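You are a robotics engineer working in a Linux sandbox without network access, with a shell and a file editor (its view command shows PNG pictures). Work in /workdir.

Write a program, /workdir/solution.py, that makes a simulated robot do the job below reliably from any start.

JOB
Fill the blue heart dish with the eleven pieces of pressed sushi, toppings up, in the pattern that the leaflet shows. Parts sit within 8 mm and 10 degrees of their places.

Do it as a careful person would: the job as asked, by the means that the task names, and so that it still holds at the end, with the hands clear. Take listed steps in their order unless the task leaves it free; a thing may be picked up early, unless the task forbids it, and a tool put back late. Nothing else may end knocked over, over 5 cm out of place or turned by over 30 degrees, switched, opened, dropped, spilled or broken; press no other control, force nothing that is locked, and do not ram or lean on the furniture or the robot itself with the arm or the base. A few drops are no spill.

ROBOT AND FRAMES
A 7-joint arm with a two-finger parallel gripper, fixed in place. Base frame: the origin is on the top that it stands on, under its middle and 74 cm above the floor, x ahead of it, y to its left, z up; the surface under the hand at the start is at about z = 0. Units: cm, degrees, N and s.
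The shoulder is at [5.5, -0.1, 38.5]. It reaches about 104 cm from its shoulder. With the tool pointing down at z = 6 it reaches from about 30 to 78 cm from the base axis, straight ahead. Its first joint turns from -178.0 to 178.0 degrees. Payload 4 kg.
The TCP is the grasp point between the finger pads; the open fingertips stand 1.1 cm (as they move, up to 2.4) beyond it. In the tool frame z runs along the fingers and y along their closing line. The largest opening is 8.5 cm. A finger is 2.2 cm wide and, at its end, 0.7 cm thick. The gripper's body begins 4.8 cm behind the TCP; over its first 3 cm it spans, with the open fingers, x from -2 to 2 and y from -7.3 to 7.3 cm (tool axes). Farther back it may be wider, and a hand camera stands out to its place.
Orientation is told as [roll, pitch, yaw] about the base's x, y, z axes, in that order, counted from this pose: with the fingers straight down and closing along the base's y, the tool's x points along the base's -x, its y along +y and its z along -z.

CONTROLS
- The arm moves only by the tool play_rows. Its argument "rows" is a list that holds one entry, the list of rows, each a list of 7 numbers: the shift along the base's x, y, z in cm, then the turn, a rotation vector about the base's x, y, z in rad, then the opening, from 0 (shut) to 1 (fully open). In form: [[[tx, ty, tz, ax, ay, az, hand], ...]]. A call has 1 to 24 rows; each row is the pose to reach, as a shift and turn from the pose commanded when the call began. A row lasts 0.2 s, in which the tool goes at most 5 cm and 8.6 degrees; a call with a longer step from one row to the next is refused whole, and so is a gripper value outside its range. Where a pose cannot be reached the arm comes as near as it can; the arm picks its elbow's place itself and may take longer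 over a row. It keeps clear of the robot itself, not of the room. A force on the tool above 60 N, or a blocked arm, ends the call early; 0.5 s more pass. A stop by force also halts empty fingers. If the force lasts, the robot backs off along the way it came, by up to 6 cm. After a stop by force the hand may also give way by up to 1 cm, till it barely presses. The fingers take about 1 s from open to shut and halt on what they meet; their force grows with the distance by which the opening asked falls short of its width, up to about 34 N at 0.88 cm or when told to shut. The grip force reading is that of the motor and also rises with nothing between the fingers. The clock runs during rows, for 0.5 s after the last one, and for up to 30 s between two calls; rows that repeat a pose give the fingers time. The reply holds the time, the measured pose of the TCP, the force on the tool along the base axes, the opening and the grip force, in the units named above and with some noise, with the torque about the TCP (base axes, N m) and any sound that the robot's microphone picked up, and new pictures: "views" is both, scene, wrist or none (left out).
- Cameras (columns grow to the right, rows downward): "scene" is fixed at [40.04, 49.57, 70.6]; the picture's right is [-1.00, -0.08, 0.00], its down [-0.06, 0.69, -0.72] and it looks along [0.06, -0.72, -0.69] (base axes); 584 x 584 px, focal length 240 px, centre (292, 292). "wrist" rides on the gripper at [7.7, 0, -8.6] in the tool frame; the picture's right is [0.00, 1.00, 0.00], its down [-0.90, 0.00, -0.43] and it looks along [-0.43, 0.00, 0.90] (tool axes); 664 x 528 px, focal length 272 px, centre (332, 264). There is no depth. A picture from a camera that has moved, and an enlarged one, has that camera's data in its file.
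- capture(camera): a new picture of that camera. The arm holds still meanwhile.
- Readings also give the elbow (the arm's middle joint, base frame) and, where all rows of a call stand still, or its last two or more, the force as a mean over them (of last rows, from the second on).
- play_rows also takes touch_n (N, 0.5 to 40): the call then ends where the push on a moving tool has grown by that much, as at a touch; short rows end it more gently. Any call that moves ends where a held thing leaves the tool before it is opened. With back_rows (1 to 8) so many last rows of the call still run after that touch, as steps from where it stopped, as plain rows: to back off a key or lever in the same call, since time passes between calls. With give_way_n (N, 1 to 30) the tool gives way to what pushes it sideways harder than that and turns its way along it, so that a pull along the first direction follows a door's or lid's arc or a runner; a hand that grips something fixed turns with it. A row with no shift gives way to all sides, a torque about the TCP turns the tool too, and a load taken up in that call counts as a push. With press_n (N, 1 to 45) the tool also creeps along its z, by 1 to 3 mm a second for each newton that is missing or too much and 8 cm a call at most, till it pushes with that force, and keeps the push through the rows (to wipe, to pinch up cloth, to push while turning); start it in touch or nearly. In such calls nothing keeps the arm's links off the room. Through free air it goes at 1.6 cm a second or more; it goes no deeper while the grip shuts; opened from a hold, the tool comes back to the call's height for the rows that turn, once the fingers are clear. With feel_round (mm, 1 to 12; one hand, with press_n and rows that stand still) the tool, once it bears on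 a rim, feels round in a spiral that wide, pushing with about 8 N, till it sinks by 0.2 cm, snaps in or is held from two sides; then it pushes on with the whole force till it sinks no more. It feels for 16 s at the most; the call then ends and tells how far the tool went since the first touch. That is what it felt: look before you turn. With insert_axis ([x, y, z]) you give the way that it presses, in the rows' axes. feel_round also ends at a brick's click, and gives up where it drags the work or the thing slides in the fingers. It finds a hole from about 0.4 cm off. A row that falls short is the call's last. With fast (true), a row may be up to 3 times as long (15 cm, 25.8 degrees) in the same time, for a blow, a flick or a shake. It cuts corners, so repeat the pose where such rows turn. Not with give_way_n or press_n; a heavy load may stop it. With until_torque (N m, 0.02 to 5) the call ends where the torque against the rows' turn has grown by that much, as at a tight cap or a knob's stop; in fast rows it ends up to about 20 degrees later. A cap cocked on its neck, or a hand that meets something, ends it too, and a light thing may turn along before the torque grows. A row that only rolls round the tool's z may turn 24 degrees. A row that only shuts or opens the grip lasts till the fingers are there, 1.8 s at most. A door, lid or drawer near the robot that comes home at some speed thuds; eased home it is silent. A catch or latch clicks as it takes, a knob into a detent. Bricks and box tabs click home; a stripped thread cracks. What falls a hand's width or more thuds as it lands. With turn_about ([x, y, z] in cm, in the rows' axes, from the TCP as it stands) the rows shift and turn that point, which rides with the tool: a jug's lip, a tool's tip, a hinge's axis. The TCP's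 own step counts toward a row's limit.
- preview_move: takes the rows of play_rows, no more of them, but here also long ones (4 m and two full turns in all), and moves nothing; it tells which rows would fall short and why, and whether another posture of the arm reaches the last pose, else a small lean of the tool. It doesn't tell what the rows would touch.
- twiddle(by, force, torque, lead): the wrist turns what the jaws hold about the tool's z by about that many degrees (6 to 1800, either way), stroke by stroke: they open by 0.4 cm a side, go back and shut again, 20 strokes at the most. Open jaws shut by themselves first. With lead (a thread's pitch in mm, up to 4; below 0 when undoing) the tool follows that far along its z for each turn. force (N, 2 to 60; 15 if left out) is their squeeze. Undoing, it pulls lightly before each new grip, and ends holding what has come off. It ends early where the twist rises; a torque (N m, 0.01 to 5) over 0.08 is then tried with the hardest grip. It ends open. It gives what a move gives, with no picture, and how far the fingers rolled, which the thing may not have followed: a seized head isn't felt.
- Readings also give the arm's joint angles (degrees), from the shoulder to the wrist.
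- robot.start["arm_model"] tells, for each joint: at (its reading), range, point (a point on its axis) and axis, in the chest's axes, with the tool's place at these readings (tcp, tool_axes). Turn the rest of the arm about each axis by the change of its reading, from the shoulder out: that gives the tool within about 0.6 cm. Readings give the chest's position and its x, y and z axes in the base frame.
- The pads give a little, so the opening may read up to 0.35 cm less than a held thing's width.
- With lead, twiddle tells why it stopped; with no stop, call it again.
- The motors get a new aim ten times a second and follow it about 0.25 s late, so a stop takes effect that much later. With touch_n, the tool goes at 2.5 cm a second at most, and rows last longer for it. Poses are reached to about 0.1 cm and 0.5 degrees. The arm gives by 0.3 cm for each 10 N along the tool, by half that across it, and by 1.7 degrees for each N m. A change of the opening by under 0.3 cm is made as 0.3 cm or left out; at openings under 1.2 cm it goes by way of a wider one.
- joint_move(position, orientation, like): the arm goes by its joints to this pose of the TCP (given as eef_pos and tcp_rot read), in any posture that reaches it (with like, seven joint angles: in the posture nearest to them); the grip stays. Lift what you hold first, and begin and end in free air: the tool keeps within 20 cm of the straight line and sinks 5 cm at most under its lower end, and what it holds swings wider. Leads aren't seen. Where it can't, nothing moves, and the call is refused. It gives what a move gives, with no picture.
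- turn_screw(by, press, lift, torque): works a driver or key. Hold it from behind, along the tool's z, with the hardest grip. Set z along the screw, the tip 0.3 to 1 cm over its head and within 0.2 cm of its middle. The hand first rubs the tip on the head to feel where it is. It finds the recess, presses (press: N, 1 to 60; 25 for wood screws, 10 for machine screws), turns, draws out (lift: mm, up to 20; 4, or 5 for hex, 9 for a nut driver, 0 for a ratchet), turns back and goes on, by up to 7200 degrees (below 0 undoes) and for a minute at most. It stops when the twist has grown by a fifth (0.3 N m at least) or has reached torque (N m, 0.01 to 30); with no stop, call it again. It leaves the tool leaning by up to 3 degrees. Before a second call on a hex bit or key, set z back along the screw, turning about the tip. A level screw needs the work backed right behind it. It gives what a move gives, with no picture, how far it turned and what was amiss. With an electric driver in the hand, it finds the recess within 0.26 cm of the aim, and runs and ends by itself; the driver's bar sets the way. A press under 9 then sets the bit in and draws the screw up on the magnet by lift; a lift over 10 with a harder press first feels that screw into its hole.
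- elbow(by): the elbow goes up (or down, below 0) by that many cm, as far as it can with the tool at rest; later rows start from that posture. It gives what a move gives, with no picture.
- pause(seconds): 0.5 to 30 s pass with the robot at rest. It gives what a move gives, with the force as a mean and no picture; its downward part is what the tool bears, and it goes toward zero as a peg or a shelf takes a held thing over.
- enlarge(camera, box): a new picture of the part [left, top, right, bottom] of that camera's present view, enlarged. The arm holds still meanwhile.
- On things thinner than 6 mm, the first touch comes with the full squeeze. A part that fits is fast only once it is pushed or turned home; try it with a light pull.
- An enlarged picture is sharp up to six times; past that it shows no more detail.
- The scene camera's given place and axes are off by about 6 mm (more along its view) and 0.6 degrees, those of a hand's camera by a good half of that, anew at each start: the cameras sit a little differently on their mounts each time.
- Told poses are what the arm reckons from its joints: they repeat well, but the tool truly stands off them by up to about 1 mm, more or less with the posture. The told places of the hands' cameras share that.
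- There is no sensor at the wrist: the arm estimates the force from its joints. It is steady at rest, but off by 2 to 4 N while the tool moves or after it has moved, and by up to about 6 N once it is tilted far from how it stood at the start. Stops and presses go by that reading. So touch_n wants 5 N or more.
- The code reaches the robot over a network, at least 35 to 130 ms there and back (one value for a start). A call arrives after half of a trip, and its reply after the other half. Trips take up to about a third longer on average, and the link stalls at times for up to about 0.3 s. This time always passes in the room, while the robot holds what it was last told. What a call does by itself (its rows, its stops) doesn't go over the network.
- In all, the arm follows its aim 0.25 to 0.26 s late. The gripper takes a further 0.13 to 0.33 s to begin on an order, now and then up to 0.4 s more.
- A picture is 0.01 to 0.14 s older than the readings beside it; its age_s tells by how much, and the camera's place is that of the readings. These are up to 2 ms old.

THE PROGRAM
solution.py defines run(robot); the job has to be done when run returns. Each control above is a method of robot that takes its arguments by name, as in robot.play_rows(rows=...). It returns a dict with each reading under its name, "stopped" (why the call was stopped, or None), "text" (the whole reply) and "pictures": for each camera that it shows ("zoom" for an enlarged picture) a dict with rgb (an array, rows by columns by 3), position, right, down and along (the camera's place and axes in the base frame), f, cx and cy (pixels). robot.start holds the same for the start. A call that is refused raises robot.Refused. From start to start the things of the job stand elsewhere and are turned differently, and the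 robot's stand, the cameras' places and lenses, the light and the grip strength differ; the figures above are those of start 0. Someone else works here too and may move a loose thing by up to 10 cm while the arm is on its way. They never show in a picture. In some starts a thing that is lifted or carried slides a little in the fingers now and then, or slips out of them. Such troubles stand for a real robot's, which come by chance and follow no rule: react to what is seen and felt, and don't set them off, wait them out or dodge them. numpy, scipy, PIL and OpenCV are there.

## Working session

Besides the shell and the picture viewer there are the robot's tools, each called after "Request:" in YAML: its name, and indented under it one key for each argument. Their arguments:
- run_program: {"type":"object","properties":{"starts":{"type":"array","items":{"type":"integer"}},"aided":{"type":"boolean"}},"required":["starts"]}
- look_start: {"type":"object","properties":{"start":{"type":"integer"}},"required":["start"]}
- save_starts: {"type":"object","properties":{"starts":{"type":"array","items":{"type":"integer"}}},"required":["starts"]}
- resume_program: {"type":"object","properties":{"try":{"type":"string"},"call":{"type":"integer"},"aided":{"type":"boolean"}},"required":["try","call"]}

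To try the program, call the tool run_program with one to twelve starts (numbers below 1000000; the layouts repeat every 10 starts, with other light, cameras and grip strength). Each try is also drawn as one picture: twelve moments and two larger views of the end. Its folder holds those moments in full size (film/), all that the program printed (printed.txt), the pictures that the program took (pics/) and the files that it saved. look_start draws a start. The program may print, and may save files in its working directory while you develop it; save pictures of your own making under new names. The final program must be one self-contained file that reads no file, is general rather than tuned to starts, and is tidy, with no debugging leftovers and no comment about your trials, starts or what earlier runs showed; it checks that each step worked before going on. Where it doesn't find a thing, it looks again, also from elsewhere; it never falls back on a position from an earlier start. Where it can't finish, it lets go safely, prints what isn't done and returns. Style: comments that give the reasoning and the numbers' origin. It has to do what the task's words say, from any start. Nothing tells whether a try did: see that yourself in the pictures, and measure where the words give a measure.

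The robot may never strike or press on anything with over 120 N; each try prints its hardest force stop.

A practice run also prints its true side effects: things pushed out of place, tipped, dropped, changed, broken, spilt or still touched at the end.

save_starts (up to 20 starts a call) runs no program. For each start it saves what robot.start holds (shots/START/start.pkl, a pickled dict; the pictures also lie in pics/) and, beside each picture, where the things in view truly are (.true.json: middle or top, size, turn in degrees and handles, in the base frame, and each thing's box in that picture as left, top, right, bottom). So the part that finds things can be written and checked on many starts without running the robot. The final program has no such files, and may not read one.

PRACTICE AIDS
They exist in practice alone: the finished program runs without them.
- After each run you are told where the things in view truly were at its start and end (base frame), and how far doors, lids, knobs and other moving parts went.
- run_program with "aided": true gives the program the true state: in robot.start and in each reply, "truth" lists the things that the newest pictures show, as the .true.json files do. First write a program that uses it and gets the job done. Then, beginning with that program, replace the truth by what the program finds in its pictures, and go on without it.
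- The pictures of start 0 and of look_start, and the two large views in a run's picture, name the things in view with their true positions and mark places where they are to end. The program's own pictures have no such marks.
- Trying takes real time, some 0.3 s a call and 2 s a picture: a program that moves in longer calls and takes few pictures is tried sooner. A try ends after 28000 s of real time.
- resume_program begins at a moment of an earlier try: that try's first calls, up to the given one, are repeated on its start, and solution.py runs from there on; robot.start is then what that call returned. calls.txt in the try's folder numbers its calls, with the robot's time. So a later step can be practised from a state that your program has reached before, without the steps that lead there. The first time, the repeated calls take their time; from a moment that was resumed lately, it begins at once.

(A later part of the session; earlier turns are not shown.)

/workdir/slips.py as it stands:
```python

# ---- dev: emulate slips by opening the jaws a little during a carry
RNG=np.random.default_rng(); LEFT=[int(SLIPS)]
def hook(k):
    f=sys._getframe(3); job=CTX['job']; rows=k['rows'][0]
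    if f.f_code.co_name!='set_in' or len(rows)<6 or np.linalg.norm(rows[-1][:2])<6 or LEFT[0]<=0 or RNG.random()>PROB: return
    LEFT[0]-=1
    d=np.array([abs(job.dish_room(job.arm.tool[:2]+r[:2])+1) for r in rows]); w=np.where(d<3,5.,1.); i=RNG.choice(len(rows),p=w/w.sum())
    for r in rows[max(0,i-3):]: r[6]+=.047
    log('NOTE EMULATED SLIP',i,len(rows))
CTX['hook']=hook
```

View /workdir/m.png

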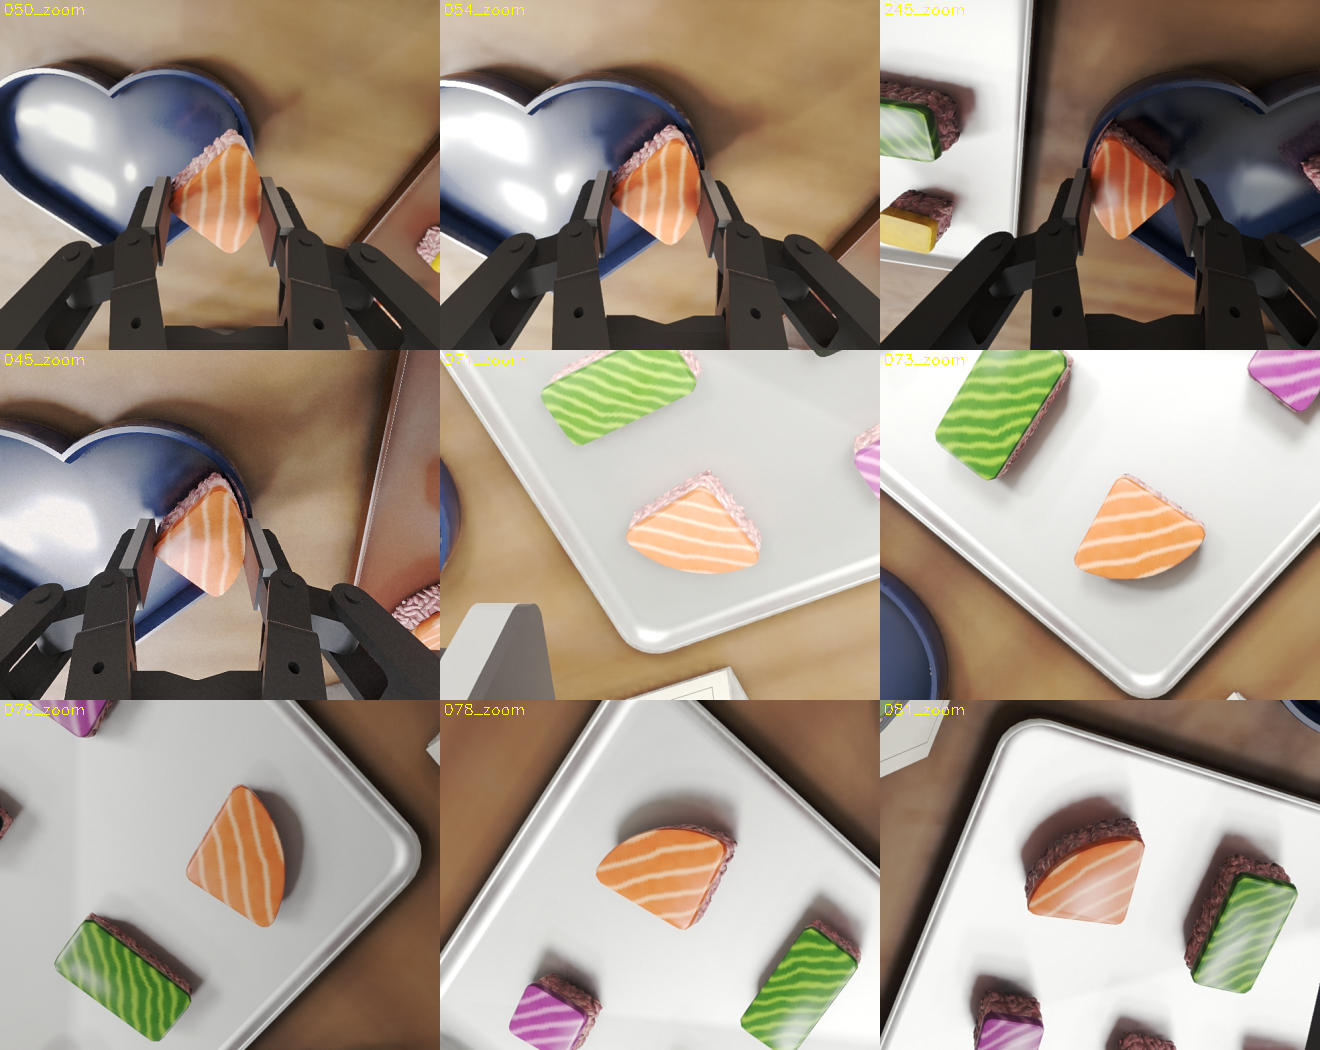

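```bash
cd /workdir && ls && wc -l vision.py job.py debug.py && cat build.sh && cat vision.py
```

```text
aided.py
an.py
armlib.py
base.py
build.sh
cases.pkl
data.py
debug.py
devlib.py
draw.py
drops.py
ev.sh
ev1.py
ev2.py
ev2.sh
ev3.py
ev4.py
ev5.py
exp.py
exp2.py
geo1.py
job.py
job_v1.py
job_v2.py
m.png
m0.png
m1.png
mkcases.py
mont.py
mounts.pkl
off.py
pics
runs
shots
slips.py
solution.py
st.py
start0
stray.py
sumlog.sh
t1.py
t10.py
t11.py
t12.py
t13.py
t14.py
t15.py
t16.py
t17.py
t18.py
t19.py
t2.py
t3.py
t4.py
t5.py
t6.py
t7.py
t8.py
t9.py
tall.py
tumble.py
vision.py
vision_v1.py
x.npy
  470 vision.py
  820 job.py
  104 debug.py
 1394 total
cd /workdir
if [ "$1" = dev ]; then cat vision.py job.py debug.py > solution.py
elif [ "$1" = slips ]; then (cat vision.py job.py debug.py; echo "SLIPS=$2; PROB=$3"; cat slips.py) > solution.py
elif [ "$1" = tumble ]; then (cat vision.py job.py debug.py; echo "PLAN=$2"; cat tumble.py) > solution.py
else cat vision.py job.py | grep -v 'self\.dbg' > solution.py; fi
python3 -c "import ast;ast.parse(open('solution.py').read())"
"""Fills the heart dish with the eleven pieces of sushi, in the leaflet's pattern and order.

All measuring is done with the wrist camera, whose true mount is first found from the dish. Each
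piece is measured just before it is picked, again in the hand over its slot, and once more after
it is let go. A piece that is not where it should be is searched for, stood up on a tray if it
has fallen over, and fetched anew. Units are cm and degrees.
"""
from collections import namedtuple
from contextlib import suppress
from itertools import chain, combinations, product

import cv2
import numpy as np
from scipy.ndimage import gaussian_filter, gaussian_filter1d, maximum_filter
from scipy.optimize import least_squares, minimize
from scipy.spatial.transform import Rotation

# ---------------------------------------------------------------- the things

# Sizes of the pieces, the dish and the trays, all of which stand on the table at z = 0.
HEIGHT, SLAB, BEVEL = 2.3, 0.6, 0.12     # a piece, the topping on it, the topping's rounded top edge
RIM_Z, FLOOR_Z, TRAY_Z = 2.1, 0.8, 0.4
SHAPE = dict(salmon="fan", tuna="fan", cucumber="bar", radish="square", egg="square", nori="square")
PERIOD = dict(fan=360, bar=180, square=90, dish=360)      # turn after which a shape looks the same

# The toppings' hue (degrees), least saturation and range of brightness. Glare adds white, which
# takes saturation away but leaves the hue.
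LOOKS = dict(tuna=(-25, 8, 0.12, 0.4, 1.0), salmon=(8, 45, 0.06, 0.5, 1.0), egg=(36, 66, 0.06, 0.55, 1.0),
             cucumber=(58, 130, 0.1, 0.3, 1.0), radish=(-95, -16, 0.05, 0.35, 1.0), nori=(25, 215, 0.0, 0.0, 0.55))
# Their colours in white light, which serve until a piece of the kind has been seen from close by.
PLAIN_RGB = dict(tuna=(0.82, 0.4, 0.42), salmon=(0.93, 0.62, 0.44), egg=(0.9, 0.78, 0.4), cucumber=(0.52, 0.68, 0.33),
                 radish=(0.8, 0.56, 0.75), nori=(0.2, 0.2, 0.18), rice=(0.75, 0.6, 0.58))
RANDOM = np.random.default_rng(0)


def unit(deg):
    return np.stack([np.cos(np.radians(deg)), np.sin(np.radians(deg))], -1)


def wrap(deg, period=360):
    return (deg + period / 2) % period - period / 2


def turn(v, deg):
    c, s = unit(deg)
    return np.asarray(v, float) @ np.array([[c, s], [-s, c]])


def flat(xy, z, yaw):
    """A pose is x, y, z of a thing's top face, its yaw, and its tilts about the base's x and y."""
    return np.array([xy[0], xy[1], z, yaw, 0.0, 0.0])


def tilt(pose):
    return np.hypot(pose[4], pose[5])


def place(points, pose):
    """Points of a thing (z = 0 on its top face) in the base frame."""
    local = np.c_[turn(points[:, :2], pose[3]), points[:, 2]]
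    return pose[:3] + Rotation.from_rotvec([pose[4], pose[5], 0], degrees=True).apply(local)


# Points along a top edge, their outward normals, and what sort of edge each lies on.
Outline = namedtuple("Outline", "points normals sort")
FREE, SUNK, RIM, SEAM = range(4)  # a piece in the open or between others, the dish, topping on rice


def trace(line, step, sort):
    """Even samples along a closed counter-clockwise line."""
    line = np.vstack([line, line[:1]])
    way = np.r_[0, np.cumsum(np.linalg.norm(np.diff(line, axis=0), axis=1))]
    at = np.linspace(0, way[-1], int(way[-1] / step), endpoint=False)
    points = np.stack([np.interp(at, way, line[:, 0]), np.interp(at, way, line[:, 1]), 0 * at], 1)
    along = np.roll(points, -1, 0) - np.roll(points, 1, 0)
    normals = np.cross(along / np.linalg.norm(along, axis=1, keepdims=True), [0, 0, 1])
    return Outline(points, normals, np.full(len(at), sort))


def rounded(core):
    """A piece is a convex core grown by its corner radius, 0.49."""
    out = unit(np.arange(0.5, 360))
    return trace(core[np.argmax(out @ core.T, 1)] + 0.49 * out, 0.15, FREE)


# The heart is a 9.9 square (3 x 3 cells of 3.3) with half discs on its +x and +y sides. Its frame
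# sits in the square's middle. The rim's outer edge runs 0.57 outside of that figure.
CELL, LOBE = 3.3, 4.95
LOBE_EDGE = [LOBE, 0] + (LOBE + 0.57) * unit(np.linspace(-90, 84.2, 90))
CORNERS = np.array([[1, 1], [-1, 1], [-1, -1], [1, -1]])
OUTLINE = dict(
    square=rounded(CORNERS * [1.05, 1.05]),        # 3.1 x 3.1
    bar=rounded(CORNERS * [2.7, 1.05]),          # 6.4 x 3.1
    # A quarter disc in a 4.7 box, the apex towards -x, -y.
    fan=rounded(np.vstack([[-1.85, -1.85], -2.45 + 4.35 * unit(np.linspace(7.9, 82.1, 40))])),
    dish=trace(np.vstack([[-LOBE - 0.57] * 2, LOBE_EDGE, LOBE_EDGE[::-1, ::-1]]), 0.25, RIM))


def sunk(shape):
    return OUTLINE[shape]._replace(sort=OUTLINE[shape].sort * 0 + SUNK)


def depth_in(shape, pose, xy):
    """How far points lie inside a piece's footprint; below 0 outside of it."""
    points, normals, _ = OUTLINE[shape]
    local = turn(xy - pose[:2], -pose[3])
    return np.min((points * normals).sum(1) - local @ normals[:, :2].T, -1)


# Points all over a piece, their outward normals times the area each stands for, and which are rice.
Skin = namedtuple("Skin", "points areas rice")


def skin(shape):
    points, normals, _ = (part[::3] for part in OUTLINE[shape])          # 0.45 apart
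    grid = np.array(list(product(np.arange(-7, 8) * 0.44, repeat=2)))
    face = np.pad(grid[depth_in(shape, np.zeros(6), grid) > 0.1], ((0, 0), (0, 1)))
    parts = [(face - [0, 0, z], 0 * face + [0, 0, way * 0.44 ** 2]) for z, way in ((0, 1), (HEIGHT, -1))]
    levels = np.r_[0, SLAB / 2, np.linspace(SLAB, HEIGHT, 5)]
    parts += [(points - [0, 0, (a + b) / 2], normals * 0.45 * (b - a)) for a, b in zip(levels, levels[1:])]
    points, areas = map(np.vstack, zip(*parts))
    return Skin(points, areas, points[:, 2] < -SLAB)


SKIN = {shape: skin(shape) for shape in ("fan", "bar", "square")}


# ---------------------------------------------------------------- seeing

CAMERA_AT = np.array([7.7, 0.0, -8.6])           # the wrist camera and its axes in the tool frame
CAMERA_AXES = np.array([[0, 1, 0], [-0.903, 0, -0.43], [-0.43, 0, 0.903]])
PAD_HALF = 1.1                                   # half a finger's width


def fingertip(gap):
    """How far the tips stand beyond the TCP: they swing on 5.67 cm links, 1.1 when fully open."""
    return np.sqrt(5.67 ** 2 - (gap / 2 - 0.55) ** 2) - 3.22


def lookup(image, pixels):
    return cv2.remap(image, pixels.astype(np.float32), None, cv2.INTER_LINEAR, borderMode=cv2.BORDER_REPLICATE)


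class View:
    """A wrist picture. mount is the camera's shift (cm) and turn (degrees) from its told place."""

    def __init__(self, picture, mount, gap):
        self.rgb = np.asarray(picture["rgb"], np.float32) / 255
        self.lab = cv2.cvtColor(self.rgb, cv2.COLOR_RGB2Lab)
        self.f, self.centre = picture["f"], np.array([picture["cx"], picture["cy"]]) - 0.5
        self.eye = np.array(picture["position"], float)
        self.axes = np.array([picture["right"], picture["down"], picture["along"]])
        self.mount, self.gap = mount, gap

    def project(self, points, mount=None):
        mount = self.mount if mount is None else mount
        q = (points - self.eye) @ self.axes.T - mount[:3]
        q = q + np.cross(np.radians(mount[3:]), q)
        return self.centre + self.f * q[..., :2] / np.maximum(q[..., 2:], 1e-3)

    def rays(self, pixels):
        q = np.c_[(pixels - self.centre) / self.f, np.ones(len(pixels))]
        return (q - np.cross(np.radians(self.mount[3:]), q)) @ self.axes

    def scale(self, point):
        """Pixels per cm at a point."""
        return self.f / max((point - self.eye) @ self.axes[2], 1)

    def inside(self, pixels):
        return ((pixels > 1) & (pixels < np.array(self.rgb.shape[1::-1]) - 2)).all(-1)

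    def shows(self, points, blockers=()):
        """Which points are in the picture, and behind neither the gripper nor a (shape, pose)."""
        seen = self.inside(self.project(points))
        eye = CAMERA_AT + self.mount[:3] @ CAMERA_AXES
        ray = CAMERA_AT + (points - self.eye) @ self.axes.T @ CAMERA_AXES - eye
        for x in (PAD_HALF, 0, -PAD_HALF):       # where the ray passes the fingers
            share = (x - eye[0]) / np.minimum(ray[..., 0], -1e-6)
            beside = np.abs(eye[1] + share * ray[..., 1]) - self.gap / 2
            back = fingertip(self.gap) + 0.1 - (eye[2] + share * ray[..., 2])
            finger = (beside > 0.1) & (back > 0) & (beside < 1.0 + 0.9 * back)
            seen &= (share > 1) | ~(finger | (back > 5))
        for shape, pose in blockers:
            for z in pose[2] - np.array([BEVEL, HEIGHT / 2, HEIGHT]):
                share = (self.eye[2] - z) / (self.eye[2] - points[..., 2:])
                passing = self.eye[:2] + share * (points[..., :2] - self.eye[:2])
                seen &= (share[..., 0] > 0.99) | (depth_in(shape, pose, passing) < -0.05)
        return seen

    def coloured_like(self, kind, pose, burnt=False):
        """Whether the top at a pose has that topping's colour; with burnt, an overexposed one passes."""
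        points = OUTLINE[SHAPE[kind]].points
        middle = points.mean(0)
        inner = np.vstack([middle + k * (points - middle) for k in (0.3, 0.55, 0.8)])
        rgb = lookup(self.rgb, self.project(place(inner, pose))[None])[0]
        value = np.percentile(rgb.max(1), 25)
        mean = rgb[rgb.max(1) <= max(value, 0.97)].mean(0)       # burnt-out pixels have a false hue
        hue, saturation, _ = cv2.cvtColor(mean[None, None], cv2.COLOR_RGB2HSV)[0, 0]
        self.dbg = (wrap(hue - 80) + 80, saturation, value)
        low, high, least, darkest, brightest = LOOKS[kind]
        hue_fits = (hue - low) % 360 <= high - low or (kind == "nori" and saturation < 0.08)
        return darkest <= value <= brightest and (hue_fits and saturation >= least or burnt and value > 0.97)

    def samples(self, shape, pose):
        """The colours that a piece shows: those of its topping and those of its rice."""
        points, areas, rice = SKIN[shape]
        at = place(points, pose)
        out, ray = place(points + areas, pose) - at, self.eye - at
        facing = (out * ray).sum(1) > 0.25 * np.linalg.norm(out, axis=1) * np.linalg.norm(ray, axis=1)
        rgb = lookup(self.rgb, self.project(at)[None])[0]
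        return [rgb[facing & self.shows(at) & (rice == part)] for part in (False, True)]

    def search(self, shape, middle, half, z, least=0.4):
        """Scores and poses within half of middle where the shape's outline shows at height z, the best first.

        The picture is redrawn as seen from straight above. Each edge there counts alike, whatever
        its contrast, as a vector at twice its angle: so edges along the outline add to the score,
        edges across it take away, and stripes and wood grain cancel out."""
        points, normals, _ = OUTLINE[shape]
        cell, step = (0.22, 3) if shape == "dish" else (0.16 if half < 20 else 0.2, 6)
        r = int(np.linalg.norm(points, axis=1).max() / cell) + 1
        ticks = np.arange(-int(half / cell) - r, int(half / cell) + r + 1) * cell
        grid = np.stack([*np.meshgrid(middle[0] + ticks, middle[1] + ticks), np.full((len(ticks),) * 2, z)], -1)
        blur = max(0.5, 0.5 * cell * self.f / (self.eye[2] - z))
        top = lookup(cv2.GaussianBlur(self.lab, (0, 0), blur), self.project(grid))
        if shape == "dish":
            top = 2 * np.clip(6 - top[..., 2], 0, 22)            # blueness alone
        gx, gy = (np.atleast_3d(cv2.Sobel(top, -1, k, 1 - k)) / 8 for k in (1, 0))
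        field = np.stack([(gx * gx - gy * gy).sum(2), 2 * (gx * gy).sum(2)], -1)
        field *= (self.shows(grid) / (np.linalg.norm(field, axis=2) + 2.5 ** 2))[..., None]
        field = cv2.GaussianBlur(field, (0, 0), 0.8)
        yaws, scores = np.arange(0, PERIOD[shape], step), []
        for yaw in yaws:
            stamp = np.zeros((2 * r + 1, 2 * r + 1, 2), np.float32)
            cols, rows = (np.round(turn(points[:, :2], yaw) / cell).astype(int) + r).T
            angles = np.degrees(np.arctan2(normals[:, 1], normals[:, 0])) + yaw
            np.add.at(stamp, (rows, cols), unit(2 * angles) / len(points))
            scores.append(cv2.matchTemplate(field, stamp, cv2.TM_CCORR))
        best, which = np.max(scores, 0), np.argmax(scores, 0)
        peaks = np.argwhere((best == maximum_filter(best, 9)) & (best > least))
        peaks = sorted(peaks, key=lambda p: -best[p[0], p[1]])
        return [(best[i, j], flat(grid[i + r, j + r], z, yaws[which[i, j]])) for i, j in peaks]


ACROSS = np.arange(-100, 101) * 0.01             # offsets at which an edge is sought


class Edges:
    """The edges that a view shows near an outline, as a strength at each offset from each point."""

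    def __init__(self, view, outline, pose, blockers):
        points, normals, sort = outline
        top = place(points, pose)
        up = place(points + [0, 0, 1], pose) - top
        facing = ((place(points + normals, pose) - top) * (view.eye - top)).sum(1)
        facing /= np.maximum((up * (view.eye - top)).sum(1), 1e-3)
        # Where a side face is turned to the camera, the colour ends at the foot of that face: for a
        # piece at the seam with the rice, for the dish in its own shadow, which is of no use.
        sort = np.where((sort == FREE) & (facing > 0), SEAM, sort)
        points = points - np.outer(np.choose(sort, [BEVEL, BEVEL, 0, SLAB]), [0, 0, 1])
        seen = view.shows(place(points, pose), blockers) & ((sort != RIM) | (facing < 0.03))
        self.view, self.points = view, points[seen]
        self.dbg = np.nonzero(seen)[0], sort[seen]
        self.strength = np.zeros((seen.sum(), len(ACROSS)))
        self.at = view.project(place(self.points, pose))
        along = view.project(place(self.points + 0.01 * np.cross([0, 0, 1], normals[seen]), pose)) - self.at
        along /= np.linalg.norm(along, axis=1, keepdims=True)
        self.across = turn(along, 90)
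        self.scale = view.scale(pose[:3])
        if not seen.any():
            return
        grid = self.at[:, None] + self.scale * ACROSS[:, None] * self.across[:, None]
        profile = np.mean([lookup(view.lab, grid + self.scale * k * along[:, None])
                           for k in np.linspace(-0.06, 0.06, 5)], 0)
        blur = max(0.025, 0.8 / self.scale) / 0.01
        profile = np.dstack([profile, np.linalg.norm(profile[..., 1:], axis=2)])
        light, red, yellow, chroma = np.moveaxis(gaussian_filter1d(profile, blur, axis=1, order=1) * blur, 2, 0)
        # Any change of colour may be a piece's edge. But rice is paler than each topping, and at the
        # rim blue gives way to the table's yellow: that tells these edges from others beside them.
        change = np.sqrt(light ** 2 + red ** 2 + yellow ** 2)
        slope = np.choose(sort[seen][:, None], [change, change, 2 * yellow, 0.4 * light - 0.7 * chroma]).clip(0)
        peak = (slope == maximum_filter(slope, (1, 5))) & view.inside(grid)
        self.strength = peak * slope ** 2 / (slope ** 2 + 2.0 ** 2)          # grain stays under 2 Lab units

    def offsets(self, pose, mount=None):
        return ((self.view.project(place(self.points, pose), mount) - self.at) * self.across).sum(1) / self.scale

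    def support(self, pose):
        """The share of the outline that has an edge right on it. A scrap of outline proves little."""
        return match(self.strength, self.offsets(pose), max(0.06, 1.3 / self.scale))[2].sum() / max(len(self.points), 40)


def match(strength, offsets, width):
    """For each point: the offset of the edge within about width of it, its weight, and its nearness."""
    weight = strength * np.exp(-0.5 * ((ACROSS - offsets[:, None]) / width) ** 2)
    total = weight.sum(1)
    return weight @ ACROSS / (total + 1e-9), total / (total + 0.15), weight.max(1, initial=0)


GUESSES = RANDOM.uniform(-2, 2, (4000, 6))


def snap(views, outline, pose, spread, blockers=()):
    """Fits an outline to the edges in the views; returns its pose and its median support in them.

    spread says how far the pose may be off: one figure for each entry, or rows of directions.
    Guesses within twice that pick the right edges, and least squares on those edges does the rest."""
    free = np.diag(spread)[np.nonzero(spread)[0]] if np.ndim(spread) == 1 else np.asarray(spread)
    moved = np.zeros(len(free))
    for widths in ((0.1, 0.08, 0.06, 0.05, 0.04, 0.04), (0.05, 0.04, 0.04)):
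        sets = [Edges(view, outline, pose, blockers) for view in views]
        slopes = np.vstack([np.stack([e.offsets(pose + 0.01 * d) / 0.01 for d in free], 1) for e in sets])
        strength = np.vstack([e.strength for e in sets])
        if len(strength) < 10:
            return pose, 0.0
        starts = np.zeros((1, len(free)))
        if not moved.any():
            wide = gaussian_filter1d(maximum_filter(strength, (1, 11)), 5, axis=1)
            guesses = GUESSES[:, :len(free)]
            cells = np.clip(np.round(guesses @ slopes.T / 0.01).astype(int) + len(ACROSS) // 2, 0, len(ACROSS) - 1)
            merit = wide[np.arange(len(wide)), cells].mean(1) - 0.004 * (guesses ** 2).sum(1)
            starts = guesses[np.argsort(-merit)[:6]]
        results = []
        for x in starts:
            for width in widths:
                target, weight, near = match(strength, slopes @ x, width)
                weighted = slopes.T * weight / (4 * width) ** 2      # neighbouring points share their errors
                x = np.linalg.solve(np.eye(len(x)) + weighted @ slopes, weighted @ target - moved)
            results.append((near.mean() - 0.004 * x @ x, x))
        x = max(results, key=lambda result: result[0])[1]
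        pose, moved = pose + x @ free, moved + x
    return pose, np.median([e.support(pose) for e in sets])


def fit_mount(views, dish):
    """The camera mount and the dish's pose that make all views of the dish agree, and the worst misfit."""
    found = []
    for view in views:
        for _, start in view.search("dish", dish[:2], 1.5, RIM_Z)[:1]:
            own, support = snap([view], OUTLINE["dish"], start, [0.25, 0.25, 0.5, 1.5, 0.3, 0.3])
            edges = Edges(view, OUTLINE["dish"], own, ())
            target, weight, _ = match(edges.strength, edges.offsets(own), 0.04)
            if support > 0.7 and len(weight) > 80:
                found.append((edges, target, np.sqrt(weight / weight.sum())))

    def misfits(x, chosen):
        return [(e.offsets(flat(x, RIM_Z, x[2]), x[3:]) - target) * weight for e, target, weight in chosen]

    def fit(chosen):
        # A view is good to some 0.015 cm; the mount is off by some 0.4 cm and 0.4 degrees.
        x = least_squares(lambda x: np.concatenate([m / 0.015 for m in misfits(x, chosen)] + [x[3:] / 0.4]),
                          np.r_[dish[[0, 1, 3]], np.zeros(6)]).x
        return x[3:], flat(x, RIM_Z, x[2]), max(map(np.linalg.norm, misfits(x, chosen)))

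    # Glare on the rim can spoil a view, so one may be left out; but all of them count if they agree.
    fits = [fit(chosen) for count in (len(views), len(views) - 1) for chosen in combinations(found, count)]
    return min(fits, key=lambda result: max(result[2], 0.03), default=(None, None, np.inf))


def find_leaflet(views):
    """The leaflet's plane (a normal towards the robot, and its offset) from print that two views share, or None."""
    sift, features, points = cv2.SIFT_create(), [], []
    for view in views:
        keys, marks = sift.detectAndCompute((view.lab[..., 0] * 2.55).astype(np.uint8), None)
        if len(keys) > 1:
            features.append((view.eye + view.mount[:3] @ view.axes, view.rays(cv2.KeyPoint_convert(keys)), marks))
    for (eye, rays, marks), (eye2, rays2, marks2) in combinations(features, 2):
        for best, second in cv2.BFMatcher().knnMatch(marks, marks2, k=2):
            if best.distance < 0.75 * second.distance:
                pair = np.c_[rays[best.queryIdx], -rays2[best.trainIdx]]
                way, miss = np.linalg.lstsq(pair, eye2 - eye, rcond=None)[:2]
                point = eye + way[0] * pair[:, 0]
                if miss.sum() < 0.2 ** 2 and 5 < point[2] < 28:          # the rays meet, above the food
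                    points.append(point)
    plane, most = None, 12
    for _ in range(300 if len(points) > most else 0):
        a, b, c = RANDOM.choice(points, 3, replace=False)
        normal = np.cross(b - a, c - a)
        normal *= np.sign(-normal[:2] @ a[:2]) / (np.linalg.norm(normal) + 1e-9)
        count = (np.abs((points - a) @ normal) < 0.4).sum()
        if count > most and 0.2 < normal[2] < 0.7:       # it leans back by some 30 degrees
            plane, most = (normal, normal @ a), count
    return plane


# ---------------------------------------------------------------- finding a fallen piece

# A fallen piece may lie any way up, so it is found by its colours and not by its top's outline.

def cells(lab):
    return tuple(np.moveaxis(((lab + [0, 64, 64]) / [8, 2, 2]).astype(int).clip(0, 79), -1, 0))


def frequencies(lab):
    counts = np.zeros((13, 80, 80))
    np.add.at(counts, cells(lab), 1 / max(len(lab), 1))
    return gaussian_filter(counts, 0.8, mode="nearest")


def palette(samples):
    """How often each colour may show on a surface that showed these: deeper or paler, in other shade and glare."""
    rgb = RANDOM.choice(np.vstack(samples), 20000).clip(0, 1)
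    depth, shade, glare = (RANDOM.uniform(*span, (len(rgb), 1)) for span in ((-0.65, 0.7), (-0.5, 0.5), (0, 0.68)))
    rgb = np.clip(rgb ** np.exp(depth) * np.exp(shade + RANDOM.normal(0, 0.01, rgb.shape)), 0, 1)
    rgb += (1 - rgb) * glare ** 2
    return frequencies(cv2.cvtColor(rgb.astype(np.float32)[None], cv2.COLOR_RGB2Lab)[0])


def graininess(view, scale):
    """From 0 to 1: whether the brightness changes in all directions, as on rice and not on stripes.
    Even overexposed rice changes by 0.2 of its brightness per cm, and toppings by under 0.12."""
    light = cv2.GaussianBlur(view.lab[..., 0], (0, 0), 0.035 * scale)
    gx, gy = (cv2.Sobel(light, -1, k, 1 - k) / 8 * scale for k in (1, 0))
    xx, yy, xy, mean = (cv2.GaussianBlur(m, (0, 0), 0.2 * scale) for m in (gx * gx, gy * gy, gx * gy, light + 10))
    least = ((xx + yy) / 2 - np.hypot((xx - yy) / 2, xy)) / (0.15 * mean) ** 2
    return least ** 2 / (least ** 2 + 1)


def evidence(view, palettes, kind, known, centre, around):
    """For each pixel, from -1 to 1: whether it is the sought piece's topping, and whether its rice.

    Against that speak the known pieces' own colours where those stand, and the colours of the
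    background, which is all that lies further than around from the centre."""
    lab = cv2.GaussianBlur(view.lab, (0, 0), 0.04 * view.scale(centre))
    colour, blank = cells(lab), np.zeros(lab.shape[:2], np.uint8)
    grainy = graininess(view, view.scale(centre))
    top, rice, other = palettes[kind][colour], palettes["rice"][colour] * grainy, np.zeros(blank.shape)
    apart = cv2.circle(blank.copy(), view.project(centre).astype(int).tolist(), int(around * view.scale(centre)), 1, -1) == 0
    for neighbour, pose in known:
        pixels = view.project(place(1.08 * SKIN[SHAPE[neighbour]].points + [0, 0, 0.1], pose))
        if view.inside(pixels).any():
            mask = cv2.fillConvexPoly(blank.copy(), cv2.convexHull(pixels.astype(np.int32)), 1) > 0
            other = np.maximum(other, mask * np.maximum(rice, palettes[neighbour][colour]))
            apart &= ~mask
    other += frequencies(lab[apart][::3])[colour] * (1 - 0.7 * grainy) + 2e-5        # no colour is impossible
    return (np.dstack([top - other, rice - other]) / (top + rice + other)[..., None]).astype(np.float32)


def locate(views, maps, shape, centre):
    """The pose near centre in which a piece best covers the evidence of all views, and its merit:
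    about 0.6 for a true pose, 0 at most for a false one. Random poses are bred in ever smaller steps, the best surviving."""
    points, areas, rice = SKIN[shape]
    middle, size = points.mean(0), np.linalg.norm(areas, axis=1).sum() / 4       # its mean silhouette

    def merit(centres, turns, soft, thin):
        matrices = turns.as_matrix().transpose(0, 2, 1)
        at, out = centres[:, None] + (points - middle)[::thin] @ matrices, areas[::thin] @ matrices
        total = 0
        for view, shown in zip(views, soft):
            shown, ray = lookup(shown, view.project(at)), (view.eye - centre) / np.linalg.norm(view.eye - centre)
            total += ((out @ ray).clip(0) * np.where(rice[::thin], shown[..., 1], shown[..., 0])).sum(1)
        return total * thin / len(views) / size + at[..., 2].min(1).clip(max=0)  # nothing lies in the table

    centres = centre + RANDOM.uniform(-1, 1, (6000, 3)) * [2.5, 2.5, 1.7]
    turns = Rotation.from_quat(RANDOM.normal(size=(6000, 4)))
    for keep, step in zip((80, 60, 40, 30, 20, 12, 8, 6, 4, 3, 2, 1), np.geomspace(0.6, 0.04, 12)):
        soft = [cv2.GaussianBlur(m, (0, 0), max(0.12, step / 2) * view.scale(centre)) for view, m in zip(views, maps)]
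        thin = 3 if keep > 15 else 1
        best = np.argsort(-merit(centres, turns, soft, thin))[:keep]
        for _ in range(3):
            parents, change = np.repeat(best, 40), RANDOM.normal(0, step, (40 * keep, 6)) * RANDOM.random((40 * keep, 1))
            change[::40] = 0
            centres, turns = centres[parents] + change[:, :3], Rotation.from_rotvec(change[:, 3:] / 1.2) * turns[parents]
            merits = merit(centres, turns, soft, thin)
            best = merits.reshape(keep, 40).argmax(1) + 40 * np.arange(keep)
        centres, turns = centres[best], turns[best]
    up = turns[0].apply([0, 0, 1])
    lean = np.array([-up[1], up[0], 0]) * np.arccos(up[2]) / np.hypot(up[0], up[1])
    yaw = (Rotation.from_rotvec(-lean) * turns[0]).as_rotvec()[2]
    return np.r_[centres[0] - turns[0].apply(middle), np.degrees([yaw, *lean[:2]])], merits.max()
```

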